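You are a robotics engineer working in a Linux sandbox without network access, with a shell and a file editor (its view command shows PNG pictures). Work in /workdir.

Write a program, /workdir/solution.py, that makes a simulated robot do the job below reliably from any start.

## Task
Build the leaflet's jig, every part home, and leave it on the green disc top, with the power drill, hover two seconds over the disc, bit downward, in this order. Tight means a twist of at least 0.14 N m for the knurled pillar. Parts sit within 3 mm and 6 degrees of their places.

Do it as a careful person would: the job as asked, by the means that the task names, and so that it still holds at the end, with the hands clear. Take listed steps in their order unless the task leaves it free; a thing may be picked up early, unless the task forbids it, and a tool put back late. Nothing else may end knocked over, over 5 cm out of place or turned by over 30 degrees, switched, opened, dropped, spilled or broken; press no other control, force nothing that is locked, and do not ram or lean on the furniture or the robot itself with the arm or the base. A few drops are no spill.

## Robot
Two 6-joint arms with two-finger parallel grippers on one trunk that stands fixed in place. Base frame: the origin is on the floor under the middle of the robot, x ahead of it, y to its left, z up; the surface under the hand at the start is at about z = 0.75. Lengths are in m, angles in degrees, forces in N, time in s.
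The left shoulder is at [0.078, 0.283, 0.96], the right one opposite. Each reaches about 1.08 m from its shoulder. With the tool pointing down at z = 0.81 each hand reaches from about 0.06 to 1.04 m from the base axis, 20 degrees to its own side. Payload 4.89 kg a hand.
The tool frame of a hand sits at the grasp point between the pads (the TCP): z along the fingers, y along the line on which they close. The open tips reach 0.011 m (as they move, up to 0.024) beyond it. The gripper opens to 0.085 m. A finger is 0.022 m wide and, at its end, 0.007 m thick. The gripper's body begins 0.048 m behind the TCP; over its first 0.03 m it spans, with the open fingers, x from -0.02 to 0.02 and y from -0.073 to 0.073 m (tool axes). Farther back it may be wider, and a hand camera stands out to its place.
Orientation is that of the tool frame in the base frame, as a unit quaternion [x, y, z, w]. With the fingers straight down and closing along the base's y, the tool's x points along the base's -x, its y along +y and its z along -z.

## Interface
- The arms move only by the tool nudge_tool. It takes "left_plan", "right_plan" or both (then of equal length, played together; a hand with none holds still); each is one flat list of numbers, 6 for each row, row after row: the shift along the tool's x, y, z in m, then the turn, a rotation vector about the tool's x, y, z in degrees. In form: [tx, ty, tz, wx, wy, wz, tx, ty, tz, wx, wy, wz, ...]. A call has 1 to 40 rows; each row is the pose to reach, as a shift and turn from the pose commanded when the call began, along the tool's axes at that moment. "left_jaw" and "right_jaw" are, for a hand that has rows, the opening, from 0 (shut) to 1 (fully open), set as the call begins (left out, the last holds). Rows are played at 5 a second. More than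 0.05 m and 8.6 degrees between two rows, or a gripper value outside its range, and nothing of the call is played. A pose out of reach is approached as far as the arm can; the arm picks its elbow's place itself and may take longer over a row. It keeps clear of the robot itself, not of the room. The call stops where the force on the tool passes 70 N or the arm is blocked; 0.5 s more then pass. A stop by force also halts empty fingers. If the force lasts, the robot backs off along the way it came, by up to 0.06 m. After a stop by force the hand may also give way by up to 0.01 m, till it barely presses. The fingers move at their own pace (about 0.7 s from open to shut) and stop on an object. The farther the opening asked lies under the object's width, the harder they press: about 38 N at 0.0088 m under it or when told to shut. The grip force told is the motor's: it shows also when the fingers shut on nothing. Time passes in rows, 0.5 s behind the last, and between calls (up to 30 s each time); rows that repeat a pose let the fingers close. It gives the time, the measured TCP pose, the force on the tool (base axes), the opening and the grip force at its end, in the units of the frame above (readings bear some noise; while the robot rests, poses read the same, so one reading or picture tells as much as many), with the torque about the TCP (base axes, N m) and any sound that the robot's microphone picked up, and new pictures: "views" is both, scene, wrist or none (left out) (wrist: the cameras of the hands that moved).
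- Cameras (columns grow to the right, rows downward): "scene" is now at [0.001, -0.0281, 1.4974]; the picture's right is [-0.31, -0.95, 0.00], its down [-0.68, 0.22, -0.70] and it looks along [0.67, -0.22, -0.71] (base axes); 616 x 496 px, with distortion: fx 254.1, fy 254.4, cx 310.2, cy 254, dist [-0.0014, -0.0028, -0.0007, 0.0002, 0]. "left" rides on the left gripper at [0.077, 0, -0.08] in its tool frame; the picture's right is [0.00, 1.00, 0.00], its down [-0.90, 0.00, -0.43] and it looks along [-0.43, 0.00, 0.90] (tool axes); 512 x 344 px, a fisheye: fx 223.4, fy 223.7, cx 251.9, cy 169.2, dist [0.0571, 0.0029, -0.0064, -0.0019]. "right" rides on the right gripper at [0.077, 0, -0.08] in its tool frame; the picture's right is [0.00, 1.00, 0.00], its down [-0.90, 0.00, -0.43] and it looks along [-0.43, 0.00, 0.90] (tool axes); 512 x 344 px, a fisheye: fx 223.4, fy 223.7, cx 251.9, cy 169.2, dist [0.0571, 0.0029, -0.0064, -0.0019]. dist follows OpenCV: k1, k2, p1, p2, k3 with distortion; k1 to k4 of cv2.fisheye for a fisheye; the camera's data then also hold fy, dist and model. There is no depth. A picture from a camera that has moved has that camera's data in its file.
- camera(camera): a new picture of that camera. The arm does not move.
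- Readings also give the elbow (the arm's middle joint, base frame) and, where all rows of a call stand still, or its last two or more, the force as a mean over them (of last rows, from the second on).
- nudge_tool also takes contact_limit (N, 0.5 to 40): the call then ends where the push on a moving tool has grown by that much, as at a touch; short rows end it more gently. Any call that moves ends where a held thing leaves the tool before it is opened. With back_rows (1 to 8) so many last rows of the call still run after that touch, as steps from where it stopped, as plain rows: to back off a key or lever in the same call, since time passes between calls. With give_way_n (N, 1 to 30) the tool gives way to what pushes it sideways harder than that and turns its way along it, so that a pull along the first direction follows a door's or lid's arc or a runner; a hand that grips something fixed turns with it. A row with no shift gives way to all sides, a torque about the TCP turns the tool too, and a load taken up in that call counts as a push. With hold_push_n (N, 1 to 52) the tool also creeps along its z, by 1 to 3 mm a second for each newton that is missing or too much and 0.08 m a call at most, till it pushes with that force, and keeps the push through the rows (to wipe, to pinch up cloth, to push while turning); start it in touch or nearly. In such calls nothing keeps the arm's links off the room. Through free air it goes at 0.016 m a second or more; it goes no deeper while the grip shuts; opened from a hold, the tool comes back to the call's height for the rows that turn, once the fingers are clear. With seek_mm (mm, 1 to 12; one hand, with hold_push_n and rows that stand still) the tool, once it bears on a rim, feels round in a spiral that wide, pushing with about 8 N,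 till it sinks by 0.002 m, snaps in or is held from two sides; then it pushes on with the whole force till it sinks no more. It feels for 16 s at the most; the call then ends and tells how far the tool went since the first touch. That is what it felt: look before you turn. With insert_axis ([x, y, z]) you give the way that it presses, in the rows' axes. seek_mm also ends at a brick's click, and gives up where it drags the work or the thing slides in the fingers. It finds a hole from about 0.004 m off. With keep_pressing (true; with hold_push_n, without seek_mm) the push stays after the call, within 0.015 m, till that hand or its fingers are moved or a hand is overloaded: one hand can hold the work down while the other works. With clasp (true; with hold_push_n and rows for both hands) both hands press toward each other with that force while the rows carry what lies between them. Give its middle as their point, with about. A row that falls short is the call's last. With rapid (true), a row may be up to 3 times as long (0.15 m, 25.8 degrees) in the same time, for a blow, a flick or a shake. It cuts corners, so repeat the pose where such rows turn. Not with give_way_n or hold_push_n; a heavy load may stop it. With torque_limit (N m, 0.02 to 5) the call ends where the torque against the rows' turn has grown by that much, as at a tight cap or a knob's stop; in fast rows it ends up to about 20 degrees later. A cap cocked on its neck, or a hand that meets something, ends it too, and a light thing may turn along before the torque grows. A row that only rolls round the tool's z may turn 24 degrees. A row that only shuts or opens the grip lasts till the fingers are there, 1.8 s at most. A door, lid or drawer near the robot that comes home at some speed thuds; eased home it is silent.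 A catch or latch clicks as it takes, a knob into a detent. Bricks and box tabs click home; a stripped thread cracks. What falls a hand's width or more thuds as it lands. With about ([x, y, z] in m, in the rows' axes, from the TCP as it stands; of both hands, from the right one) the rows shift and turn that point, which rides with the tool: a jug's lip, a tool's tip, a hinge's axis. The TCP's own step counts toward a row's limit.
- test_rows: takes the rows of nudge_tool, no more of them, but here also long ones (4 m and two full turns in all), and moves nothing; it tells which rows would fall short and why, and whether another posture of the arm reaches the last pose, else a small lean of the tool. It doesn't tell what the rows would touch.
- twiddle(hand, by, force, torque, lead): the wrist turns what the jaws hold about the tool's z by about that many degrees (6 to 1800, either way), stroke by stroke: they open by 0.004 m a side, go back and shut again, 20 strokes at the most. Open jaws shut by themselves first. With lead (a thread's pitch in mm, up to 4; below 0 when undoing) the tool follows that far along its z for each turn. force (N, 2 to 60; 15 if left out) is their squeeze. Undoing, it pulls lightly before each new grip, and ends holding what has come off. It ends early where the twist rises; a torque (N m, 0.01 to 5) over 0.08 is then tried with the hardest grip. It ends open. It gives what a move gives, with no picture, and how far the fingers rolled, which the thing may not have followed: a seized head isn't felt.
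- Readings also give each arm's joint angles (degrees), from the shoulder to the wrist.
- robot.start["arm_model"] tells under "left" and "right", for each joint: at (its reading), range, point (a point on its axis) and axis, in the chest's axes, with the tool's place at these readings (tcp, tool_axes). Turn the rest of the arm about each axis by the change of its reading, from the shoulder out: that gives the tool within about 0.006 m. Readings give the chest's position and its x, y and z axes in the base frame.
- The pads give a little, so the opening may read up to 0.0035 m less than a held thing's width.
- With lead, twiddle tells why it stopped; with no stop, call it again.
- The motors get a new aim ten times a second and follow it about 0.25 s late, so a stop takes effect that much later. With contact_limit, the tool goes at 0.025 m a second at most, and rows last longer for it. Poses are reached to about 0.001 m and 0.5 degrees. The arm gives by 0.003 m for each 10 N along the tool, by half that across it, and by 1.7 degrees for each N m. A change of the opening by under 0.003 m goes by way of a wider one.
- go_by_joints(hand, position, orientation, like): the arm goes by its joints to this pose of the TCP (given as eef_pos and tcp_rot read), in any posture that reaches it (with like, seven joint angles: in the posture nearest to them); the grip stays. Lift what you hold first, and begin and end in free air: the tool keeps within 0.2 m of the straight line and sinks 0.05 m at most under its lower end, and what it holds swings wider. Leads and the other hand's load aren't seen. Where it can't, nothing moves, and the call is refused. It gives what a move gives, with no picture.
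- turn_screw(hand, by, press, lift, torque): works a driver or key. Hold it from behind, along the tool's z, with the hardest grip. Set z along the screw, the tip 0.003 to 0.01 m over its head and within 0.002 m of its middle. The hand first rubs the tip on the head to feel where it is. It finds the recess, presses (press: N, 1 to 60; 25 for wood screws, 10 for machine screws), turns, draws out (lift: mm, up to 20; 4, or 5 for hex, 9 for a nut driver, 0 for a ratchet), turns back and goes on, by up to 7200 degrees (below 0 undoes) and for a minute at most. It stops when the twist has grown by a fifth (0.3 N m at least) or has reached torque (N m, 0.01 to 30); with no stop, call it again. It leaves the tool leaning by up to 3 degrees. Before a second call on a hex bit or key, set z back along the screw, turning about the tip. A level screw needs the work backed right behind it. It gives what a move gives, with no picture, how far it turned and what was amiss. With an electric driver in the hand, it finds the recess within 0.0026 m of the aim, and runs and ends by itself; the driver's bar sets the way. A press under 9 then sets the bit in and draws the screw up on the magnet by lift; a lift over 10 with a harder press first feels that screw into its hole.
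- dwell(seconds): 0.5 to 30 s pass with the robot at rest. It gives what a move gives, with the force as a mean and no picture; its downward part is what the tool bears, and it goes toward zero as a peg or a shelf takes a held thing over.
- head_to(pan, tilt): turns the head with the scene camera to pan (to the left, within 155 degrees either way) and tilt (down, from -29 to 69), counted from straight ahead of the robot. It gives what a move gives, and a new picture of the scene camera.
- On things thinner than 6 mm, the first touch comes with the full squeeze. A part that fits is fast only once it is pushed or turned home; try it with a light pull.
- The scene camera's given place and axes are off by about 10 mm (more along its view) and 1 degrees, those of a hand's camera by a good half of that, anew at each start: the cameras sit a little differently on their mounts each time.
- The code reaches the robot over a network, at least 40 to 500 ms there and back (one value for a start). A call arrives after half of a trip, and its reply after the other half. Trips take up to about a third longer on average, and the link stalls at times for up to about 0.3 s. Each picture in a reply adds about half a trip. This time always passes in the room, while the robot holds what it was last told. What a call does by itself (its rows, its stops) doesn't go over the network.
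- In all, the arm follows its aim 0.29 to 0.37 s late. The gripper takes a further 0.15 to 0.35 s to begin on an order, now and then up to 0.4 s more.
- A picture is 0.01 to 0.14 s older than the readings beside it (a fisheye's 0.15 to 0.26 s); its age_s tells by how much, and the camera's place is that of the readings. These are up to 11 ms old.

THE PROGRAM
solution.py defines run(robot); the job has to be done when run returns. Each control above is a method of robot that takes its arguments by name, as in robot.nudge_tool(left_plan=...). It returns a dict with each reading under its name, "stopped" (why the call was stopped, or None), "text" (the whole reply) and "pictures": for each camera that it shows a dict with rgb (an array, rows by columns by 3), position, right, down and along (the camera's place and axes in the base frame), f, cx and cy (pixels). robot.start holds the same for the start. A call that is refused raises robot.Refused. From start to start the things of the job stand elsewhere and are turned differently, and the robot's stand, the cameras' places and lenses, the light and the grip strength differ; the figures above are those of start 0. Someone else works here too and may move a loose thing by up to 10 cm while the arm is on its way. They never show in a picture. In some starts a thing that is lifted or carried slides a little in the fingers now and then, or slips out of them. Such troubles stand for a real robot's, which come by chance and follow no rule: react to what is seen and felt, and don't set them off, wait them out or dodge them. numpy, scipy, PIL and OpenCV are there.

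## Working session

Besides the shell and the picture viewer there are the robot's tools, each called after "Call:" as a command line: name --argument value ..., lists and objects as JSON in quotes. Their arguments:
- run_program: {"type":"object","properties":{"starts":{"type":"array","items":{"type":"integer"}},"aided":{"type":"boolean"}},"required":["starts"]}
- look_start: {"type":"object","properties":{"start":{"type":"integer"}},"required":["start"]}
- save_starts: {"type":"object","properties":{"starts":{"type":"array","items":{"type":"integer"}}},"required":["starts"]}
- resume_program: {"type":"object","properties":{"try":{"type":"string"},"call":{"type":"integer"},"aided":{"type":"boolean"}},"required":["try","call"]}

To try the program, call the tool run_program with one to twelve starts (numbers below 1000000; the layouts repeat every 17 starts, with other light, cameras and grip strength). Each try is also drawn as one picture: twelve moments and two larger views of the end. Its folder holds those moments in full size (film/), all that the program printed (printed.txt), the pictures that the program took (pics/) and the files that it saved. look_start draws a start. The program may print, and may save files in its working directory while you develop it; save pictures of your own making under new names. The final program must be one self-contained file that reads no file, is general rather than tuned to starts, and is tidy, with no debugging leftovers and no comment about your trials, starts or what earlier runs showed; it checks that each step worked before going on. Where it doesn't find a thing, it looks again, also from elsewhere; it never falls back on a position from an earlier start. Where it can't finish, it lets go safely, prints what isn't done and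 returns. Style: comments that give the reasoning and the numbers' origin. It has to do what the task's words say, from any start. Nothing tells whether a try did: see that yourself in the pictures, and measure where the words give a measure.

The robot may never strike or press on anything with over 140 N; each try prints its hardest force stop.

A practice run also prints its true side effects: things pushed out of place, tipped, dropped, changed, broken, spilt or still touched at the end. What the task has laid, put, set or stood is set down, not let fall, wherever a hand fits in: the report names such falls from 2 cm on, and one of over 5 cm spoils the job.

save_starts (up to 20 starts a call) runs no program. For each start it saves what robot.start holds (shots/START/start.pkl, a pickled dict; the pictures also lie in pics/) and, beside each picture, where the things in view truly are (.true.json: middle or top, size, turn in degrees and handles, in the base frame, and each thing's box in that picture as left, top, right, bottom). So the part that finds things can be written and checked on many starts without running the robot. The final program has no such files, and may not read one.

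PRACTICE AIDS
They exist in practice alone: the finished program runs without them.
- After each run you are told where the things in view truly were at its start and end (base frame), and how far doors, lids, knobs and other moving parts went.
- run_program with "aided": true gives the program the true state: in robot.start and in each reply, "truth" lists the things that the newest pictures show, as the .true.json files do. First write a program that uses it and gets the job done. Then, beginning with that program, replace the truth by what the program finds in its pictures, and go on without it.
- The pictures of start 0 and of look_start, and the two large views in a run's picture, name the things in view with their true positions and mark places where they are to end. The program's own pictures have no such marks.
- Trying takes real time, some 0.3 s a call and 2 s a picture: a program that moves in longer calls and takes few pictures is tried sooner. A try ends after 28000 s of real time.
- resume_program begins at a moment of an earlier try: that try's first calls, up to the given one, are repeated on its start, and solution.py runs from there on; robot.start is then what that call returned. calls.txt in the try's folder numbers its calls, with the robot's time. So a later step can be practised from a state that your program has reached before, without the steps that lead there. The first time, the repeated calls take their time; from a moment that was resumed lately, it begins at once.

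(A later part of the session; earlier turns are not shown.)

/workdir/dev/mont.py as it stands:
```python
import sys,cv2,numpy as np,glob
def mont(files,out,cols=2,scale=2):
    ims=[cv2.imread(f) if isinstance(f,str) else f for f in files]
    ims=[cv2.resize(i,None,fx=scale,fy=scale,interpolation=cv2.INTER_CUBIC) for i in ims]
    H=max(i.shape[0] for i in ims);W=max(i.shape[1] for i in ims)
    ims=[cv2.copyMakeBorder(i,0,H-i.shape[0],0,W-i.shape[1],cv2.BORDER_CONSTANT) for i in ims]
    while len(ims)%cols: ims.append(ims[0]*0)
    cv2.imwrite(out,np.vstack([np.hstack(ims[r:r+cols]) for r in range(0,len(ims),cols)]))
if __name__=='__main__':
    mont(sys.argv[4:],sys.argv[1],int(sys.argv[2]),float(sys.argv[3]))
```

```bash
cd /workdir; cat src/35_drill.py src/36_jig.py
```

```text
# ---------------------------------------------------------------- ways to hold the drill

CARRY_Z = BOARD_Z + 0.018  # of the drill's foot on its way over table and board: too low for a fall to harm


def head_grip(drill, lean, flip, skew):
    """From above, over the centre of mass, so that the drill hangs upright. Leaning back gains reach.

    The housing narrows toward the chuck, so the drill hangs on the pads' rear edges, 0.011 to 0.018 behind the
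    TCP. Beyond a lean of 35 degrees the TCP must stay over the bit's axis, for the gripper's body to clear it.
    """
    point = DRILL_HEAD + (np.interp(lean, (0, 30, 40), (0.012, 0.015, 0.018)), 0, np.interp(lean, (35, 45), (0.003, 0.009)))
    return within(drill, point), tool(drill.yaw + 180 + skew, lean) @ turn("z", flip)


def handle_grip(drill, side):
    """From the side, fingers before and behind the handle: with the bit down, the drill lies on one of them.

    The fingers point 22 degrees down, so that the camera under them clears the board.
    """
    return within(drill, DRILL_HANDLE), tool(drill.yaw - 90 * side, 68)


def carrying(start, end, style):
    """Goals that carry the drill upright from over one pose to over another."""
    return [head_grip(Pose(at(start.place + (end.place - start.place) * t, CARRY_Z),
                           start.yaw + wrap(end.yaw - start.yaw) * t), *style) for t in np.linspace(0, 1, 4)]


def hovering(disc, height, side, yaw):
    """The tool pose that puts the bit straight down, its tip `height` over the disc's middle."""
    axes = turn("z", yaw) @ turn("y", 90)
    return disc + UP * height + axes @ (DRILL_HANDLE - DRILL_TIP), axes @ tool(-90 * side, 68)


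def plan_hover(arm, drill):
    """The clearest way from the standing drill to the hover: (clearance, side, goals from the grip on)."""
    best = (-1.0, None, None)
    for side in (1, -1):
        grip = handle_grip(drill, side)
        gap = arm.gap([backed(grip, 0.07), grip], OPENING, ("drill",))
        if gap <= 0:
            continue
        load = held(balls_of(drill, DRILL_SHAPE), *grip)
        clear = (at(grip[0] + 0.06 * heading(bearing(arm.root - grip[0])), DISC_Z + 0.16), grip[1])
        for off in (0, -25, 25):  # the fingers point about along the arm
            yaw = bearing(arm.room.disc - arm.root) + off + side * 112
            way = [raised(grip, 0.03), clear, hovering(arm.room.disc, 0.13, side, yaw), hovering(arm.room.disc, 0.05, side, yaw)]
            least = min(gap, arm.gap(way, HANDLE_DEPTH, ("drill", "board", "table"), load))
            if least > best[0] + 0.005:
                best = (least, side, way)
    return best


def plan_carry(arms, start, end):
    """An arm and a head grip that can take the drill from one pose to another, or None.

    With the camera toward the chuck the hand can lean by 30 degrees; turned round (flip), by 45.
    """
    styles = [(lean, 0, 0) for lean in range(0, 31, 5)]
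    styles += [(lean, 180, skew) for skew in (0, 6, -6) for lean in (35, 40, 45)]
    for style, arm in itertools.product(styles, arms):
        grips = [head_grip(pose, *style) for pose in (start, end)]
        if all(arm.gap([raised(backed(grip, 0.03), 0.05), grip], OPENING, ("drill",)) > 0.012 for grip in grips):
            load = held(balls_of(start, DRILL_SHAPE), *grips[0])
            if arm.gap(carrying(start, end, style), HEAD_WIDTH, ("drill", "board", "table"), load) > 0.012:
                return arm, style
    return None


def plan_stand(left, right, drill, board):
    """Where on the board to stand the drill, so that the right hand has room to take it by the handle."""
    stands = []
    for x, y, off in itertools.product((-0.045, 0.0), (-0.055, 0.0, 0.055), (0, -15, 15, -30)):
        middle = within(board, (x, y, 0))
        for side in (1, -1):
            yaw = bearing(middle - right.root) - 8 + off + 90 * side
            stand = Pose(middle - heading(yaw) * DRILL_SHAPE[0][0][0], yaw)
            grip = handle_grip(stand, side)
            gap = min(right.gap([grip], OPENING, ("drill", "board", "table")), right.room.gap(balls_of(stand, DRILL_SHAPE), ("drill", "board", "table")))
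            stands.append((min(gap, 0.03) - 1e-4 * abs(wrap(yaw - drill.yaw)), gap, stand))
    for _, gap, stand in sorted(stands, key=lambda s: -s[0]):
        if gap > 0.012 and plan_hover(right, stand)[0] > 0.012 and plan_carry((left, right), drill, stand):
            return stand
    return None


# ---------------------------------------------------------------- ways to hold the jig's parts

STROKE = 165  # degrees a stroke: within the last joint's range, and the camera stays off the drill's side
JIG_NAMES = ("base", "bridge", "board")


def grip_height(part):
    """Of the TCP over the part's foot: the tips end 0.002 over the gripped step's lower edge."""
    return part.steps[1][0] + 0.002 + TIPS


def plan_part_grip(arm, part, lie, skip):
    """The clearest grip from above on a standing part, and the opening for it; or None."""
    place = lie.middle + UP * (grip_height(part) - part.middle)
    for opening in (0.046, 0.034):
        def gap(yaw):
            return min(arm.gap([(place + UP * 0.05, tool(yaw)), (place, tool(yaw))], opening, skip), 0.015)
        yaw = max((0, -30, 30, -60, 60, -90, 90), key=gap)
        if gap(yaw) > 0.002:
            return (place, tool(yaw)), opening
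    return None


def fingertip_way(arm, point, yaw, lean, flip, width, name):
    """Goals from a fingertip grip up to an upright hand, or None if there is no room.

    The tips end 0.004 past the point, so at any lean they stay within 0.012 under it.
    """
    def goal(point, lean):
        axes = tool(yaw, lean) @ turn("z", flip)
        return point - axes[:, 2] * (TIPS - 0.004), axes

    grip = goal(point, lean)
    way = [grip, raised(grip, 0.04), goal(at(point, BOARD_Z + 0.06), 0)]
    clear = all(arm.gap(goals, width + 0.013, (name,), slack=0.006) > 0.008 for goals in ([grip], [backed(grip, 0.05)] + way))
    return way if clear else None


def plan_righting(arm, part, lie, name, spots):
    """How to stand a fallen part on one of the spots: (way at the grip, way at the spot, opening), or None.

    The hand leans toward the part's foot to take it and the other way to set it down, by about half of the tilt
    each time. Where that can't be done at once, the part is first laid on its side, across the arm's line.
    """
    tilt, width = tilt_of(lie.axis), 2 * part.steps[1][2]
    yaws = [bearing(-lie.axis)] if tilt < 172 else range(0, 360, 45)
    point = lie.middle + UP * max(0.0125 - extent(part, lie.axis), 0)
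    # (point, width, yaw, lean, flip, the same lean at the spot, the point's height there, the yaws there)
    options = [(point, width, yaw, (tilt - end) / 2 + off, flip, (end - tilt) / 2 + off, height, ends)
               for end, height, ends in ((0, part.middle, range(0, 360, 30)), (90, 0.0125, (60, -60)))
               for off, flip, yaw in itertools.product((0, 10, -10, 20, -20, 30, -30, 45, -45), (180, 0), yaws)]
    # With no room beside its flanks, it is taken by its ends or askew; the fingers then turn it as they shut.
    for yaw in yaws[0] + np.array([0, 20, -20, 45, -45, 70, -70]):
        ahead, behind = (extent(part, lie.axis, heading(yaw) * side) for side in (1, -1))
        between = point + heading(yaw) * (ahead - behind) / 2 - UP * 0.004
        options += [(between, ahead + behind, yaw + 90, 0, flip, 0, 0.009, (150, 30)) for flip in (0, 180)]
    for point, width, yaw, lean, flip, end_lean, height, ends in options:
        take = max(abs(lean), abs(end_lean)) < 66 and fingertip_way(arm, point, yaw, lean, flip, width, name)
        for spot, end_yaw in itertools.product(spots, sorted(ends, key=lambda y: abs(wrap(y - yaw)))) if take else ():
            put = fingertip_way(arm, spot + UP * height, end_yaw, end_lean, flip, width, name)
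            if put:
                return take, put, width + 0.013
    return None


def plate_grip(plate, pose, yaw, lean=0):
    """Across the plate's middle, the tips 0.002 over its support."""
    c, s, _ = heading(lean)
    return pose.place + UP * (0.002 - plate.thick + finger_reach(plate.width) * c + 0.011 * s), tool(yaw, lean)


def plan_plate_grip(arm, plate, pose, leans=(0,)):
    """The most upright clear grip as (yaw, lean), or None."""
    for lean, yaw in itertools.product(leans, (arm.handy(pose.yaw), arm.handy(pose.yaw) + 180)):
        grip = plate_grip(plate, pose, yaw, lean)
        if arm.gap([backed(grip, 0.04), grip, raised(grip, 0.035)], plate.width + 0.02, JIG_NAMES + ("table",)) > 0.01:
            return yaw, lean
    return None


def plan_strokes(arm, hole):
    """The clearest range for the wrist's strokes over a hole: (clearance, the yaw at which they begin)."""
    def gap(yaw):
        goals = [(hole + UP * z, tool(yaw - STROKE * t)) for z, t in ((0.06, 0), (0.03, 0), (0.03, 0.5), (0.03, 1))]
        return min(arm.gap(goals, 0.036, JIG_NAMES), 0.03)
    return max(((gap(yaw), yaw) for yaw in (30, 45, 15, 60, 0, 75, 90)), key=lambda pair: pair[0])


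def hole_of(plate, pose, index):
    return within(pose, (plate.holes[index][0], 0, 0))


def plan_site(arm, base, board):
    """Where to build: where the base lies, unless the drill's bit hangs in the wrist's way there."""
    def gap(pose):
        return min(plan_strokes(arm, hole_of(BASE, pose, index))[0] for index in (0, 3))

    if gap(base) > 0.018:
        return base
    yaw = base.yaw + wrap(board.yaw + 90 - base.yaw, 180)
    sites = [Pose(within(board, (x, y, BASE.thick)), yaw) for x in (0.075, 0.063, -0.06) for y in (0, 0.015, 0.03, 0.045, 0.06)]
    sites = [s for s in sites if arm.room.gap(balls_of(s, PLATE_SHAPE[BASE]), ("base", "board", "table")) > 0.018]
    return max([base] + sites, key=lambda s: min(gap(s), 0.025))


def plan_handover(left, right, board):
    """A pose on the board where the left hand can set the jig down and the right hand can take it, or None."""
    for lean, (x, y) in itertools.product((0, 10, 20), ((-0.04, -0.05), (-0.04, 0.0), (0.0, -0.05), (-0.04, 0.05))):
        place = within(board, (x, y, BASE.thick))
        pose = Pose(place, bearing(place - right.root) - 8)
        if plan_plate_grip(left, BASE, pose) and plan_plate_grip(right, BASE, pose, (lean,)):
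            return pose
    return None
```

```bash
cd /workdir; sed -n 1,290p src/40_job.py
```

```text
# ---------------------------------------------------------------- the job

TRIES = 6  # of each step


class Job:
    def __init__(self, robot):
        self.robot, self.room = robot, Room()
        self.left, self.right = Hand(robot, "left", self.room), Hand(robot, "right", self.room)
        self.board = self.drill = self.drill_home = None
        self.plates = {}  # plate: pose
        self.fitted = set()  # (part, hole) for what has been let go in its hole
        self.bridged = False
        self.unsure = False  # about where the loose parts are

    def attempt(self, step, *args):
        """Every step begins with empty hands and a look, so after a mishap it can begin again."""
        for _ in range(TRIES):
            try:
                step(*args)
                return True
            except Trouble as why:
                print(f"{step.__name__.replace('_', ' ')}: {why}")
                self.recover()
        return False

    def recover(self):
        self.unsure = True
        for hand in (self.left, self.right):
            for _ in range(3):
                try:
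                    hand.withdraw()
                    break
                except Trouble as why:
                    print(f"drawing back: {why}")
            if hand.lost:
                self.note_fall(*hand.lost)
                hand.lost = None

    def note_fall(self, name, place):
        """What fell is sought under the place where the hand lost it."""
        place = at(place, self.floor(place))
        if name == "drill":
            self.note_drill(Pose(place, self.drill.yaw))
        for plate in (plate for plate in (BASE, BRIDGE) if plate.name == name):
            self.note(plate, Pose(place + UP * plate.thick, self.plates[plate].yaw))

    def park(self, hand):
        goal = np.array([0.42, 0.52 * hand.outward, 1.2]), DOWN
        if np.linalg.norm(goal[0] - hand.place) > 0.05:
            hand.travel(goal)

    def floor(self, place):
        if apart(place, self.room.disc) < DISC_RADIUS:
            return DISC_Z
        return BOARD_Z if on_board(self.board, place) else TABLE_Z

    def note(self, plate, pose):
        """Once the bridge is on, the two plates' poses go together."""
        poses = {plate: pose}
        if self.bridged:
            base = pose.place - UP * BRIDGE_UP * (plate is BRIDGE)
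            poses = {BASE: Pose(base, pose.yaw), BRIDGE: Pose(base + UP * BRIDGE_UP, pose.yaw)}
            self.room.things.pop("bridge", None)
        self.plates.update(poses)
        plate = BASE if self.bridged else plate
        self.room.things[plate.name] = self.plates[plate], JIG_SHAPE if plate is BASE and self.fitted else PLATE_SHAPE[plate]

    def note_drill(self, pose):
        self.drill = pose
        self.room.things["drill"] = pose, DRILL_SHAPE

    def note_part(self, name, lie):
        self.room.things[name] = Pose(lie.middle, 0), PART_SHAPE

    # ------------------------------------------------------------ finding things

    def survey(self):
        # Till the drill is found, the hands stay above its height everywhere over the table.
        self.room.things = {"unseen": (Pose(np.array([0.9, 0.0, TABLE_Z]), 0), (((0, 0, 0), (0.5, 1.0, 0.25), 0),))}
        self.plates = {}
        first = [View(picture) for picture in self.robot.start["pictures"].values()]
        self.find_disc(first)
        near = self.find_plates(first)
        self.park(self.right)
        # The loose parts lie before the board and beside it; the drill stands behind it, toward the disc.
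        views = self.overview(near + (-0.11, 0, 0), 0.37)
        views += filter(None, [self.left.look_at(near + (0.19, -0.18, 0.12), (0.36, 0.42, 0.5), (yaw,), (20, 35), sight=25)
                               for yaw in (-10, -50)])
        self.calibrate(self.left, views)
        self.locate_board(near, views)
        self.balance(self.left, views)
        self.note_drill(spot_drill(views, TABLE_Z) or self.search_drill(self.left, near + (0.19, -0.18, -0.03), -25))
        del self.room.things["unseen"]
        self.note_loose(views[:3])
        # Near pictures with the wrist rolled either way tell the camera's shift from its tilt.
        views += filter(None, [self.left.look_at(self.plates[BRIDGE].place, (0.17, 0.21, 0.27, 0.36), yaws, (0,), (0.0, 0.05))
                               for yaws in ((-85, -60), (45, 25))])
        self.calibrate(self.left, views)
        self.park(self.left)
        views = list(filter(None, [self.right.look_at(near, (0.2, 0.24, 0.3, 0.36, 0.44), bearing(near - self.right.root) + offs,
                                                      (0, 15, 30, 40)) for offs in np.array([(-60, -35, -20), (60, 35, 20)])]))
        self.park(self.right)
        self.calibrate(self.right, views, known=True)
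        self.balance(self.right, views)

    def overview(self, middle, distance):
        return list(filter(None, [self.left.look_at(middle + (0, y, 0), distance + np.array([0, 0.05, 0.12]), (0, -30))
                                  for y in (0.08, -0.08, -0.22)]))

    def find_disc(self, first):
        for target in (spot_disc(first)[0], (0.7, -0.45, DISC_Z), (0.7, -0.15, DISC_Z), (0.55, -0.7, DISC_Z)):
            views = [self.right.look_at(np.array(target), (0.34, 0.42, 0.5), (yaw,), sight=25) for yaw in (-20, 20)]
            if all(views):
                middle, share = spot_disc(views)
                if share > 0.2:
                    self.room.disc = middle
                    return
        raise Trouble("the disc is not in sight")

    def find_plates(self, first):
        """A rough place between the two plates, from the first pictures or else from a sweep of the left hand."""
        sweep = (self.left.look_at(np.array([x, y, BOARD_Z]), (0.42, 0.5), (0,))
                 for x, y in ((0.7, 0.25), (0.7, 0.0), (0.6, 0.5), (0.9, 0.2)))
        for view in filter(None, itertools.chain(first, sweep)):
            poses = [spot_plate(view, plate, BOARD_Z + plate.thick) for plate in (BASE, BRIDGE)]
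            if all(poses) and apart(poses[0].place, poses[1].place) < 0.2:
                return (poses[0].place + poses[1].place) / 2
        raise Trouble("the jig's plates are not in sight")

    def calibrate(self, hand, views, known=False):
        """Finds how the hand's camera really sits: only then do the plates' edges agree in all its pictures."""
        poses = self.plates or {plate: next(filter(None, (spot_plate(v, plate, BOARD_Z + plate.thick) for v in views)), None)
                                for plate in (BASE, BRIDGE)}
        if not (views and all(poses.values())):
            raise Trouble("the jig's plates are not in sight")
        poses, mount, share = fit_plates(views, poses, hand.mount, known)
        if share < 0.25:
            raise Trouble(f"the {hand.side} camera's pictures of the plates don't agree")
        hand.mount = mount
        for plate, pose in poses.items():
            self.note(plate, Pose(pose.place, wrap(pose.yaw + 90, 180) - 90))

    def locate_board(self, near, views=()):
        """The board lies loose, so it is sought anew before anything is stood on it."""
        views = list(views)
        for yaw in (0, -45, 30, -80):
            if yaw or not views:
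                views += filter(None, [self.left.look_at(near, (0.33, 0.4, 0.48), (yaw,))])
            board = views and spot_board(views, near)
            if board:
                self.board = board
                self.room.things["board"] = board, BOARD_SHAPE
                return
        raise Trouble("the board is not in sight")

    def balance(self, hand, views):
        hand.balance = white_balance(views[1 % len(views)], self.board)
        for view in views:
            view.balance = hand.balance

    def loose(self, part):
        return [name for name in self.room.things if name.startswith(part.name)]

    def forget(self, part):
        for name in self.loose(part):
            del self.room.things[name]

    def note_loose(self, views, ruled_out=()):
        """Notes where the parts that are still to be fitted seem to be, the likeliest first."""
        known = np.vstack([balls_of(self.drill, DRILL_SHAPE)] + [(*self.hole(*fit) + UP * 0.008, 0.013) for fit in self.fitted])
        for part in (PILLAR, BUSH):
            self.forget(part)
            found = [place for place in spot_parts(views, part, self.board.place + (-0.05, -0.04, 0), (0.3, 0.4), known)
                     if all(apart(place, other) > 0.025 for other in ruled_out)]
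            for n, place in enumerate(found[:2 - sum(fit[0] is part for fit in self.fitted)]):
                self.note_part(f"{part.name} {n + 1}", Lie(place, UP))
        self.unsure = False

    def find_part(self, part):
        """The name and lie of a loose part. After a mishap, and where none is found, the hand looks round."""
        ruled_out = []
        sweeps = [(-0.08, 0.37), (-0.18, 0.29), (0.02, 0.29), (-0.12, 0.25), (0.12, 0.37)]  # (x from the board, height)
        for sweep in sweeps if self.unsure else [None] + sweeps:
            views = sweep and self.overview(self.board.place + (sweep[0], 0, 0), sweep[1])
            if views and sweep is sweeps[0]:
                self.locate_board(self.board.place, views)
            for _ in range(2 if views else 1):
                if views:
                    self.note_loose(views, ruled_out)
                for name in self.loose(part)[:1]:
                    near = self.room.things.pop(name)[0].place
                    lie = self.inspect(part, near)
                    if lie:
                        self.note_part(name, lie)
                        return name, lie
                    ruled_out.append(near)
        raise Trouble(f"no {part.name} is in sight")

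    def inspect(self, part, near):
        """Two near looks, from straight above and aslant, tell how a part lies there, if one does."""
        views = [self.left.look_at(near, (0.17, 0.22, 0.3), yaws, (0,), sight=sight)
                 for yaws, sight in (((0, -45, 45), 0), ((-45, 0, 45, -90), 30))]
        if not all(views):
            return None
        floors = {self.floor(near + 0.02 * heading(yaw)) for yaw in range(0, 360, 60)}
        floors |= {pose.place[2] for plate, pose in self.plates.items()
                   if np.all(abs((near - pose.place) @ turn("z", pose.yaw))[:2] < (plate.length / 2, plate.width / 2))}
        lie, scores = fit_part(views, part, resting(part, near, floors), 0.018)
        if np.mean(scores) < 0.14 or min(scores) < 0.08 or any(apart(lie.middle, self.hole(*fit)) < 0.01 for fit in self.fitted):
            return None
        return lie

    def hole(self, part, index):
        plate = BASE if part is PILLAR else BRIDGE
        return hole_of(plate, self.plates[plate], index)

    def locate(self, hand, plate, yaws, sides=(0.0, 0.06, -0.06), leans=(0, 15, 30)):
        """Looks at a plate from near by; if it isn't there, from farther off and other sides. Returns the picture."""
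        for distances, off in (((0.17, 0.21, 0.27, 0.36), 0), ((0.3, 0.38, 0.45), 40), ((0.38, 0.45), -30)):
            for _ in range(2):  # a plate that is found elsewhere gets another look
                guess = self.plates[plate]
                view = hand.look_at(guess.place, distances, [yaw + off for yaw in yaws], leans, sides)
                pose = view and match_plate(view, plate, guess, self.floor)
                if not pose:
                    break
                self.note(plate, pose)
                if apart(pose.place, guess.place) < 0.03 and off == 0:
                    return view
                distances, off = (0.17, 0.21, 0.27, 0.36), 0
        raise Trouble(f"the {plate.name} is not in sight")

    def confirm(self, hand, plate):
        """A last picture from just over a plate, as someone may have moved it meanwhile."""
        pose = match_plate(hand.look(), plate, self.plates[plate], self.floor, 0.1)
        if pose is None or apart(pose.place, self.plates[plate].place) > 0.004:
            raise Trouble(f"the {plate.name} is no longer where it was")

    def search_drill(self, hand, near, facing):
        """Pictures from both sides of the bit show both marks; more are taken till they do."""
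        views = []
        for off, distances in ((22, (0.3, 0.36, 0.44)), (-22, (0.3, 0.36, 0.44)), (-50, (0.33, 0.42, 0.5)),
                               (45, (0.33, 0.42, 0.5)), (0, (0.45, 0.55)), (-80, (0.4, 0.5))):
            views += filter(None, [hand.look_at(near + UP * 0.16, distances, (facing + off,), (20, 35), sight=25)])
            for floor in (TABLE_Z, BOARD_Z):
                pose = spot_drill(views, floor)
                if pose and self.floor(pose.place) == floor:
                    return pose
        raise Trouble("the drill is not in sight")

    # ------------------------------------------------------------ taking things

    def take_part(self, part):
        """Grips a loose part from above. One that has fallen over is first stood up."""
        hand = self.left
        name, lie = self.find_part(part)
        for _ in range(4):
            if tilt_of(lie.axis) < 9:
                plan = plan_part_grip(hand, part, lie, (name, "board" if on_board(self.board, lie.middle) else "table"))
                if plan is None:
                    raise Trouble(f"there is no room to grip the {name}")
                self.approach_part(part, name, lie, *plan)
                hand.grasp(plan[0], name, 2 * part.steps[1][2], 3)
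                hand.go(raised(plan[0], 0.05), step=0.02)
                return
            lie = self.inspect(part, self.stand_up(part, name, lie))
            if lie is None:
                break
            self.note_part(name, lie)
        raise Trouble(f"the {name} does not stand")

    def approach_part(self, part, name, lie, grip, opening):
        hand = self.left
        hand.travel(backed(grip, 0.05), opening)
        if PartSight(hand.look(), part).scores(lie, CUBE * 0.0005).max() < 0.08:
            raise Trouble(f"the {name} is no longer where it was")
        hand.go(backed(grip, 0.03), step=0.02)

    def stand_up(self, part, name, lie):
        """Returns where the part was set down: on the board's free front strip, between its holes, if there is room."""
        hand = self.left
        spots = [within(self.board, (x, y, 0)) for x in (-0.085, -0.055) for y in (0, 0.065, -0.065)]
        spots += [at(within(self.board, (-0.17, y, 0)), TABLE_Z) for y in (0, 0.07, -0.07)]
        spots = [spot for spot in spots if self.room.gap(np.array([[*spot, 0]]), (name, "board", "table")) > 0.025]
        plan = plan_righting(hand, part, lie, name, spots)
        if plan is None:
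            raise Trouble(f"there is no room to take the fallen {name}")
        take, put, opening = plan
```

```bash
cd /workdir; sed -n 290,560p src/40_job.py; cat dev/wrap.py; cat dev/ed.py; cat dev/lg.sh dev/ev.sh dev/vw.py dev/state.py; cat build.sh
```

```text
        take, put, opening = plan
        self.approach_part(part, name, lie, take[0], opening)
        hand.grasp(take[0], name, 0.03, 3, doubt=0.018)  # any grip on it will do
        hand.go(*take[1:], step=0.02)
        hand.travel(put[2])
        hand.go(put[1])
        hand.set_down(put[0])
        middle = hand.place + hand.axes[:, 2] * (TIPS - 0.004)
        hand.go(backed(hand.now, 0.05), step=0.02)
        return middle

    def take_plate(self, hand, plate, leans=(0,)):
        """Grips a plate across its middle and lifts it clear. Returns the hand's yaw and lean."""
        top = BRIDGE if self.bridged else plate  # the bridge hides most of the base
        self.locate(hand, top, (hand.handy(self.plates[top].yaw), -45 * hand.outward, 0))
        pose = self.plates[plate]
        style = plan_plate_grip(hand, plate, pose, leans)
        if style is None:
            raise Trouble(f"there is no room to grip the {plate.name}")
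        grip = plate_grip(plate, pose, *style)
        hand.travel(backed(grip, 0.05), plate.width + 0.022)
        self.confirm(hand, top)
        hand.go(backed(grip, 0.03), step=0.02)
        # 0.0095 under the width gives the full grip. If the base slips, the fingers then can't seize the bridge.
        hand.grasp(grip, plate.name, plate.width, 6 if self.bridged else 3, shut=plate.width - 0.0095)
        hand.go(raised(grip, 0.025), step=0.015)
        return style

    def move_base(self, hand, end, leans=(0,)):
        """Carries the base, with all that is on it, to a pose."""
        yaw, lean = self.take_plate(hand, BASE, leans)
        goal = plate_grip(BASE, end, hand.handy(end.yaw), lean)
        hand.travel(raised(goal, 0.025), swing=6.0)
        hand.set_down(goal)
        self.note(BASE, Pose(end.place, self.plates[BASE].yaw + hand.handy(end.yaw) - yaw))
        hand.go(backed(hand.now, 0.05), step=0.02)

    # ------------------------------------------------------------ building the jig

    def enter(self, goal, push):
        """Lowers what the hand holds onto the jig. `goal` has it on the rim. Returns how deep it went in."""
        hand = self.left
        goal = hand.placing(goal)
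        hand.go(raised(goal, 0.01), step=0.015)
        if not hand.feel(-UP * 0.031, 4):
            raise Trouble(f"the {hand.thing} met nothing")
        if goal[0][2] - hand.place[2] < 0.003:
            hand.rest(rows=4, hold_push_n=push, seek_mm=4)
        return goal[0][2] - hand.place[2]

    def over_seat(self, part, index):
        """Looks at a part that was let go in its hole. Returns how far it stands over its seat, None if it is gone."""
        view = self.locate(self.left, BASE if part is PILLAR else BRIDGE, (0, -30, 30, -60), leans=(25, 15))
        height = height_over_seat(view, part, self.hole(part, index))
        if height is None:
            self.fitted.discard((part, index))
        return height

    def fit_pillar(self, index):
        hand, stub = self.left, PILLAR.steps[0][1]
        if (PILLAR, index) not in self.fitted or self.over_seat(PILLAR, index) is None:
            site = plan_site(hand, self.plates[BASE], self.board)
            if site is not self.plates[BASE]:
                self.move_base(hand, site)
            self.take_part(PILLAR)
            self.locate(hand, BASE, (0, -30, -60))
        hole = self.hole(PILLAR, index)
        gap, yaw = plan_strokes(hand, hole)
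        if gap < 0.005:
            raise Trouble("the wrist has no room to turn the pillar")
        # The tips then stay 0.0035 over the base, and the pads cover the knurl from the thread's start to its seat.
        grip = hole + UP * (grip_height(PILLAR) - stub + 0.0015), tool(yaw)
        hand.travel(raised(grip, 0.06), None if hand.thing else 0.04)
        self.confirm(hand, BASE)
        if hand.thing:
            if not 0.003 < self.enter((hole + UP * grip_height(PILLAR), tool(yaw)), 6) < 0.009:
                raise Trouble("the pillar did not find its hole")
            hand.let_go(0.037)
            self.fitted.add((PILLAR, index))
            self.note(BASE, self.plates[BASE])
            hand.go((at(hand.place, grip[0][2]), hand.axes), step=0.01)
        else:
            hand.feel(-UP * 0.06, 6)
        try:
            self.screw(hand.now)
        finally:
            hand.rest(0.04)
            hand.go(raised(hand.now, 0.045), step=0.02)
        height = self.over_seat(PILLAR, index)
        if height is None or height > 0.0025:
            raise Trouble("the pillar is not down on the base")

    def stroke(self, by, opening, shift, per_row=24, **options):
        """Sets the fingers, shifts along the tool, then rolls the wrist. Tells whether the twist ended it."""
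        n = int(np.ceil(abs(by) / per_row))
        rows = [(0, 0, 0, 0, 0, 0)] * 2 + [(0, 0, shift, 0, 0, by * i / n) for i in range(n + 1)]
        stopped = self.left.play(rows, opening, **options)
        if stopped and "torque" not in stopped:
            raise Trouble(f"the left hand was stopped: {stopped}")
        return bool(stopped)

    def screw(self, grip):
        """Runs the pillar down, then tightens it. Pressing on it keeps the loose base from turning along.

        The thread takes four turns. The arm gives 0.3 mm a newton, so 0.0015 presses with 5 N.
        """
        hand = self.left
        for _ in range(14):
            seated = self.stroke(STROKE, 0.0, 0.0015, torque_limit=0.1)
            if not hand.holds(2 * PILLAR.steps[1][2]):
                raise Trouble("the pillar is not between the fingers")
            if not seated:
                self.stroke(-STROKE, 0.036, -0.0015)
                continue
            hand.rest(0.036)
            hand.go(grip, swing=8.5)
            # 0.14 N m is asked for; the rest is for the sensor's noise. A weak grip slips just under the limit.
            if self.stroke(45, 0.0, 0.003, 2.5, torque_limit=0.2) or hand.twist > 0.17:
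                return
            self.stroke(-45, 0.036, -0.003)
        raise Trouble("the pillar does not come tight")

    def fit_bridge(self):
        hand = self.left
        self.forget(PILLAR)
        self.take_plate(hand, BRIDGE)
        hand.go(raised(hand.now, 0.04))
        # The bridge would hide the base from above, so the last look is from beside it, over the board's middle.
        place, yaw = self.plates[BASE].place, hand.handy(self.plates[BASE].yaw)
        self.locate(hand, BASE, (yaw,), np.array([0.075, -0.075]) * np.sign((self.board.place - place) @ heading(yaw + 90)))
        base = self.plates[BASE]
        goal = plate_grip(BRIDGE, Pose(base.place + UP * BRIDGE_UP, base.yaw), hand.handy(base.yaw))
        pins = PILLAR.steps[2][1] - PILLAR.steps[2][0]
        hand.travel(raised(goal, pins + 0.025))
        self.enter(raised(goal, pins), 8)
        hand.rest(rows=5, hold_push_n=10)
        if abs(hand.place[2] - hand.placing(goal)[0][2]) > 0.0025:
            raise Trouble("the bridge does not go down over the pins")
        hand.let_go(BRIDGE.width + 0.016)
        self.bridged = True
        self.note(BASE, base)
        hand.go(raised(hand.now, 0.045), step=0.02)

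    def fit_bush(self, index):
        hand, shank = self.left, BUSH.steps[0][1]
        height = self.over_seat(BUSH, index) if (BUSH, index) in self.fitted else None
        if height is None:
            self.take_part(BUSH)
            self.locate(hand, BRIDGE, (hand.handy(self.plates[BRIDGE].yaw), -45, 0))
        goal = self.hole(BUSH, index) + UP * grip_height(BUSH), tool(hand.handy(self.plates[BRIDGE].yaw))
        hand.travel(raised(goal, 0.05), None if hand.thing else 0.036)
        self.confirm(hand, BRIDGE)
        hand.heard = ""
        if hand.thing:
            if self.enter(goal, 8) < 0.003:
                raise Trouble("the bush did not find its hole")
        else:
            hand.feel(UP * (height - shank - 0.05), 6)
            hand.rest(0.0)
        hand.rest(rows=5, hold_push_n=14 if hand.thing else 22)
        # The fingers open before the hand rises: even a light pull unclicks the bush.
        hand.let_go(0.036)
        self.fitted.add((BUSH, index))
        hand.go(raised(hand.now, 0.045), step=0.02)
        height = self.over_seat(BUSH, index)
        if height is None or height > (0.0025 if "snap" in hand.heard else 0.001):
            raise Trouble("the bush did not click in")

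    # ------------------------------------------------------------ to the disc

    def jig_to_disc(self):
        hand, disc, leans = self.right, self.room.disc, (0, 10, 20)
        self.forget(BUSH)
        if not plan_plate_grip(hand, BASE, self.plates[BASE], leans):
            self.park(hand)
            self.locate_board(self.board.place)
            middle = plan_handover(self.left, hand, self.board)
            if middle is None:
                raise Trouble("there is no place for the jig that both hands reach")
            self.move_base(self.left, middle)
        self.park(self.left)
        # 0.085 to the right of the middle, the jig is well on the top and 0.05 clear of the hovering bit.
        along = bearing(disc - hand.root)
        self.move_base(hand, Pose(disc + 0.085 * heading(along - 90) + UP * BASE.thick, along), leans)
        self.locate(hand, BRIDGE, (along, along + 40))

    # ------------------------------------------------------------ the drill

    def locate_drill(self, hand):
        self.park(self.right if hand is self.left else self.left)
        self.note_drill(self.search_drill(hand, self.drill.place, self.drill.yaw + 180))

    def take_drill(self, hand, grip, before, width, mark, lifted):
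        hand.travel(before, OPENING)
        if not shows_mark(hand.look(), within(self.drill, mark)):
            raise Trouble("the drill is no longer where it was")
        hand.go((grip[0] + (before[0] - grip[0]) * 0.5, grip[1]), step=0.02)
        hand.grasp(grip, "drill", width, 16)
        hand.go(lifted, step=0.006)
        hand.rest()
        hand.check()
        if hand.force[2] > -12:  # it weighs 17 N
            raise Trouble("the drill stayed behind")

    def carry_drill(self, end):
        plan = plan_carry((self.left, self.right), self.drill, end)
        if plan:
            self.locate_drill(plan[0])
            plan = plan_carry(plan[:1], self.drill, end)
        if plan is None:
            raise Trouble("the drill is out of reach")
        hand, style = plan
        start, grip, way = self.drill, head_grip(self.drill, *style), carrying(self.drill, end, style)
        self.take_drill(hand, grip, raised(backed(grip, 0.03), 0.05), HEAD_WIDTH, DRILL_MARKS[0], way[0])
        self.drill_home = self.drill_home or start
        hand.go(*way[1:], step=0.02, swing=4.0)
        hand.set_down(head_grip(end, *style))
        self.note_drill(end)
        hand.go(raised(backed(hand.now, 0.03), 0.05), step=0.02)

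    def hover_drill(self):
        hand = self.right
        if plan_hover(hand, self.drill)[0] < 0.008:
            self.park(hand)
            self.locate_board(self.board.place)
            stand = plan_stand(self.left, hand, self.drill, self.board)
            if stand is None:
                raise Trouble("there is no place for the drill that the right hand reaches")
            self.carry_drill(stand)
        self.locate_drill(self.left)
        self.park(self.left)
        gap, side, way = plan_hover(hand, self.drill)
        if gap < 0.008:
            raise Trouble("the right hand has no room to take the drill")
        grip = handle_grip(self.drill, side)
        self.take_drill(hand, grip, backed(grip, 0.08), HANDLE_DEPTH, DRILL_TRIGGER, way[0])
        hand.go(*way[1:3], step=0.03, swing=5.0)
        hand.go(way[3], step=0.015)
        hand.read(self.robot.dwell(seconds=3))
        hand.check()
        hand.put_back()
        hand.go(backed(hand.now, 0.08), step=0.02)

    def return_drill(self):
        if self.drill_home:
            self.carry_drill(self.drill_home)

    def clear_hands(self):
        self.park(self.left)
        self.park(self.right)


def run(robot):
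    job = Job(robot)
    steps = [(job.survey,), (job.fit_pillar, 0), (job.fit_pillar, 3), (job.fit_bridge,), (job.fit_bush, 1),
             (job.fit_bush, 2), (job.jig_to_disc,), (job.hover_drill,)]
    while steps and job.attempt(*steps[0]):
        steps.pop(0)
    steps += [(step,) for step in (job.return_drill, job.clear_hands) if not job.attempt(step)]
    if steps:
        print("Not done:", ", ".join(step[0].__name__.replace("_", " ") for step in steps))


# ==== development logging (not part of the final program)
import pickle as _pickle, sys as _sys, time as _time, traceback as _tb
_SHARES = []
_LOG, _VIEWS, _TRUTH, _ERR = [], [], {}, []
def _r(v, n=4): return np.round(np.asarray(v, float), n).tolist()
def _who():
    names = [f.name for f in _tb.extract_stack() if f.name not in ('<module>', '<listcomp>', '<genexpr>', 'run', '_run', 'attempt', '_who', '_log') and not f.name.startswith('_')]
    return '/'.join(names[-5:])
def _log(s): _LOG.append(s)
def _truth(o):
    for t in o.get('truth') or []:
        if 'centre' not in t or 'tilt' not in t or 'disc' in t['name']: continue
        seen = _TRUTH.setdefault(t['name'], [])
        key = (*t['centre'], t['yaw'] if 'jig' in t['name'] or 'power' in t['name'] else 0, t['tilt'])
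        if key not in seen[-3:]:
            seen.append(key); _log(f"        TRUE {t['name']} {t['centre']} yaw {t['yaw']} tilt {t['tilt']}")
_play, _look = Hand.play, Hand.look
def _play2(self, rows, opening=None, **k):
    meant = self.aim[0] + self.aim[1] @ rows[-1][:3]
    out = _play(self, rows, opening, **k); o = self.reply
    if not out and 'hold_push_n' not in k: _ERR.append((np.linalg.norm(rows[-1][:3]), *(self.place - meant)))
    known = ('time_s', 'left_', 'right_', 'chest', 'head pan', 'left joints', 'right joints', 'truth')
    extra = [l[:200] for l in o['text'].split('\n') if l and not l.startswith(known)]
    tilt = np.degrees(np.arccos(np.clip(-self.axes[2, 2], -1, 1)))
    _log(f"{o['time_s']:.1f} {self.side[0]} {_who()} n={len(rows)} {'' if opening is None else round(opening,3)}{k or ''} p={_r(self.place)} yaw={bearing(self.axes[:,1])-90:.1f} lean={tilt:.1f} F={_r(self.force,1)} T={o[self.side+'_ft_torque']} w={self.width} g={o[self.side+'_grasp_force']} {extra or ''}")
    return out
def _look2(self):
    o = self.robot.camera(camera=self.side)
    _VIEWS.append(dict(who=_who(), side=self.side, pic=o['pictures'][self.side], mount=self.mount, balance=self.balance, width=self.width, place=self.place, axes=self.axes, truth=o.get('truth'), time=o.get('time_s')))
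    _log(f"      view {len(_VIEWS)-1} {_who()}"); _truth(o)
    return View(o['pictures'][self.side], self.mount, self.balance, self.width)
Hand.play, Hand.look = _play2, _look2
def _spy(name, show):
    f = globals()[name]
    def _g(*a, **k):
        out = f(*a, **k)
        if name == 'fit_plates' and len(a) < 3: _SHARES.append(round(float(out[2]), 2)); return out
        _log(f"      {name} {show(out)} {_SHARES or ''}"); _SHARES.clear(); return out
    globals()[name] = _g
_pose = lambda p: p and f"{_r(p.place)} {p.yaw:.1f}"
_spy('fit_plates', lambda o: f"{[(p.name, _pose(q)) for p, q in o[0].items()]} {_r(o[1]) or ''} share {o[2]:.2f}")
_spy('fit_part', lambda o: f"{_r(o[0].middle)} tilt {tilt_of(o[0].axis):.0f} az {bearing(o[0].axis):.0f} {_r(o[1], 2)}")
_spy('height_over_seat', lambda o: o if o is None else round(o * 1000, 1)); _spy('match_plate', _pose); _spy('shows_mark', str)
_spy('spot_drill', _pose); _spy('spot_board', _pose)
_spy('spot_disc', lambda o: f"{_r(o[0])} {o[1]:.2f}")
_spy('spot_parts', lambda o: [_r(p[:2], 3) for p in o[:4]])
_scores = PartSight.scores
def _scores2(self, lie, shifts):
    out = _scores(self, lie, shifts)
    who = _sys._getframe(1).f_code.co_name
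    if who in ('approach_part', 'height_over_seat'): _log(f"      score {who} {out.max():.2f}")
    return out
PartSight.scores = _scores2
_attempt = Job.attempt
def _attempt2(self, step, *a):
    t = max(self.left.reply['time_s'], self.right.reply['time_s'])
    _log(f"==== {step.__name__} {a} t={t}")
    _STATES.append((step.__name__, repr(a), t, _CALLS[0], repr(_plain({k: v for k, v in vars(self).items() if k not in ('robot', 'left', 'right', 'room')})), repr(_plain(vars(self.room))),
        [repr(_plain({k: v for k, v in vars(h).items() if k not in ('robot', 'room', 'reply')})) for h in (self.left, self.right)]))
    return _attempt(self, step, *a)
_STATES, _CALLS = [], [0]
class _Code(str):
    def __repr__(self): return str(self)
def _plain(v):
    for n in ('BASE', 'BRIDGE', 'PILLAR', 'BUSH'):
        if v is globals()[n]: return _Code(n)
    if isinstance(v, np.ndarray): return _Code(f"np.array({v.tolist()}).reshape({v.shape})")
    if isinstance(v, np.generic): return v.item()
    if hasattr(v, '_fields'): return _Code(f"{type(v).__name__}(*{[_plain(x) for x in v]!r})")
    if isinstance(v, dict): return {_plain(k): _plain(x) for k, x in v.items()}
    if isinstance(v, (list, tuple, set)): return type(v)(_plain(x) for x in v)
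    return v
class _Counting:
    def __init__(self, robot): self._r = robot
    def __getattr__(self, n):
        f = getattr(self._r, n)
        if n in ('start', 'Refused'): return f
        def g(**k):
            _CALLS[0] += 1; o = f(**k)
            if n == 'dwell':
                for c in ('scene', 'right'):
                    q = self._r.camera(camera=c)
                    for t in q.get('truth') or []:
                        if 'drill' in t['name'] and 'bush' not in t['name']: _log(f"        HOVER {t['name']} {t.get('centre')} yaw {t.get('yaw')} tilt {t.get('tilt')}")
            return o
        return g
Job.attempt = _attempt2
_print = print
def print(*a):
    _print(*a); _log('!!!! ' + ' '.join(map(str, a)))
_run = run
def run(robot):
    try: _run(_Counting(robot))
    finally:
        np.save('err.npy', np.array(_ERR)); open('log.txt', 'w').write('\n'.join(_LOG) + '\n'); _pickle.dump(_VIEWS, open('views.pkl', 'wb')); _pickle.dump(_STATES, open('states.pkl', 'wb'))
def sub(path, old, new, count=1):
    s=open(path).read(); assert s.count(old)>=1,(path,old[:60]); open(path,'w').write(s.replace(old,new,count))
def between(path, a, b, new):
    s=open(path).read(); i=s.index(a); j=s.index(b,i) if b else len(s); open(path,'w').write(s[:i]+new+s[j:])
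#!/bin/bash
# lg.sh RUN FROM_PATTERN N : compact view of a log
f=$(ls -d /workdir/runs/$1*|head -1)/log.txt
awk -v p="$2" 'index($0,p){s=1} s' $f | sed -E 's#[a-z_]+/([a-z_]+/[a-z_]+ n=)#\1#; s#[a-z_]+/([a-z_]+/[a-z_]+ n=)#\1#; s#[a-z_]+/([a-z_]+/[a-z_]+ n=)#\1#; s/, /,/g; s/contact_limit/cl/; s/torque_limit/tl/; s/hold_push_n/push/' | grep -v '^      view' | head -${3:-40} | cut -c1-${4:-230}
#!/bin/bash
# ev.sh RUN PATTERN BEFORE AFTER [nth]: log lines round a message
f=$(ls -d /workdir/runs/$1*|head -1)/log.txt
n=$(grep -n -- "$2" $f | sed -n "${5:-1}p" | cut -d: -f1)
sed -n "$((n>$3?n-$3:1)),$((n+$4))p" $f | sed -E 's#[a-z_]+/([a-z_]+/[a-z_]+ n=)#\1#; s#[a-z_]+/([a-z_]+/[a-z_]+ n=)#\1#; s#[a-z_]+/([a-z_]+/[a-z_]+ n=)#\1#; s/, /,/g; s/contact_limit/cl/; s/torque_limit/tl/; s/hold_push_n/push/; s/^ +//; s/(view [0-9]+) .*/\1/; s/stopped in row/row/; s/ \((left|right) hand\)//; s/the force on the tool changed by as much as was asked.*/touch/; s/; the commanded.*//' | cut -c1-${W:-190}
exec(open('/workdir/dev/data.py').read())
def views(run):
    d=glob.glob(f'/workdir/runs/{run}*')[0]; L=pickle.load(open(d+'/views.pkl','rb'))
    return [View(l['pic'],l['mount'],l['balance'],l['width']) for l in L],L
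def bgr(v): return v.raw[...,::-1].astype(np.uint8)
if __name__=='__main__' and len(sys.argv)>2:
    V,L=views(sys.argv[1]); idx=[int(a) for a in sys.argv[4:]]
    mont([bgr(V[i]) for i in idx],'/workdir/pics/m.png',int(sys.argv[2]),float(sys.argv[3]))
exec(open('/workdir/dev/vw.py').read().split("if __name__")[0])
exec(compile(open('/workdir/src/40_job.py').read(),'40_job','exec'))
def state(run,i):
    d=glob.glob(f'/workdir/runs/{run}*')[0]; S=pickle.load(open(d+'/states.pkl','rb'))
    name,a,t,calls,job,room,hands=S[i]
    J=Job.__new__(Job); J.room=Room(); vars(J.room).update(eval(room)); vars(J).update(eval(job))
    for side,h in zip(('left','right'),hands):
        H=Hand.__new__(Hand); vars(H).update(eval(h)); H.room=J.room; setattr(J,side,H)
    return J
#!/bin/bash
# usage: build.sh [dev]
cd /workdir; cat src/*.py > solution.py; [ "$1" = dev ] && cat dev/wrap.py >> solution.py; [ -n "$2" ] && cat $2 >> solution.py
python3 -c "import ast;ast.parse(open('/workdir/solution.py').read())"; python3 -m pyflakes solution.py 2>/dev/null; wc -l solution.py
```

```bash
cd /workdir; ls runs/019_start25/ runs/019_start25/film; cat runs/019_start25/printed.txt; ls dev; cat dev/data.py | head -40
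```

```text
runs/019_start25/:
calls.txt
err.npy
film
film.png
log.txt
pics
printed.txt
solution.py
states.pkl
views.pkl

runs/019_start25/film:
00_0s.png
01_28s.png
02_48s.png
03_78s.png
04_103s.png
05_125s.png
06_159s.png
07_192s.png
08_251s.png
09_324s.png
10_394s.png
11_518s.png
fit pillar: the pillar 2 slipped out of the fingers
fit pillar: no pillar is in sight
fit pillar: no pillar is in sight
fit pillar: no pillar is in sight
fit pillar: no pillar is in sight
fit pillar: no pillar is in sight
clear hands: the left hand has no clear way
clear hands: the left hand has no clear way
clear hands: the left hand has no clear way
clear hands: the left hand has no clear way
clear hands: the left hand has no clear way
clear hands: the left hand has no clear way
Not done: fit pillar, fit bridge, fit bush, fit bush, jig to disc, hover drill, clear hands
cam0.py
d1.py
data.py
e20.py
e21.py
ed.py
ev.sh
ex1.py
ex2.py
ex3.py
ex4.py
ex5.py
ex6.py
ex7.py
extra.py
h1.py
inhand.py
layouts.py
lg.sh
lib0.py
lib1.py
mont.py
mounts.pkl
p1.py
p10.py
p11.py
p2.py
p3.py
p4.py
p5.py
p6.py
p7.py
p8.py
p9.py
plan1.py
plan2.py
plan3.py
plan4.py
resume.py
seat.pkl
state.py
vw.py
wrap.py
import sys,pickle,glob,time,os
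sys.path.insert(0,'/workdir/dev')
for f in sorted(glob.glob('/workdir/src/[0-3]*.py')): exec(compile(open(f).read(),f,'exec'))
from mont import mont
np.set_printoptions(precision=4,suppress=True,linewidth=160)
def load(run):
    L=pickle.load(open(run+'/log.pkl','rb'))
    T={}
    for l in L:
        for t in l[4] or []:
            if 'centre' in t: T.setdefault(t['name'],{})[tuple(t['centre'])]=t
    T={k:list(v.values()) for k,v in T.items()}
    V=[(l[0],View(l[2],width=l[3][l[1]+'_width'] if l[1]!='scene' else 0.085)) for l in L]
    return V,T,L
def calib(V,T,tags=('survey','plates','low'),verbose=False):
    vs=[v for t,v in V if t in tags]
    poses={}
    for p in (BASE,BRIDGE):
        for v in vs[1:]:
            q=spot_plate(v,p,BOARD_Z+p.thick)
            if q: poses[p]=q; break
    t0=time.time(); poses,mount,share=fit_plates(vs,poses,np.zeros(6))
    if verbose: print(mount,round(share,2),[(np.round((poses[p].place-T['jig '+p.name][0]['centre']-UP*p.thick/2)*1000,2),round(wrap(poses[p].yaw-90,180),2)) for p in poses],round(time.time()-t0,1))
    for t,v in V:
        if t not in('disc','scene'): v.correct(mount); v._free=None
    return poses,mount
```

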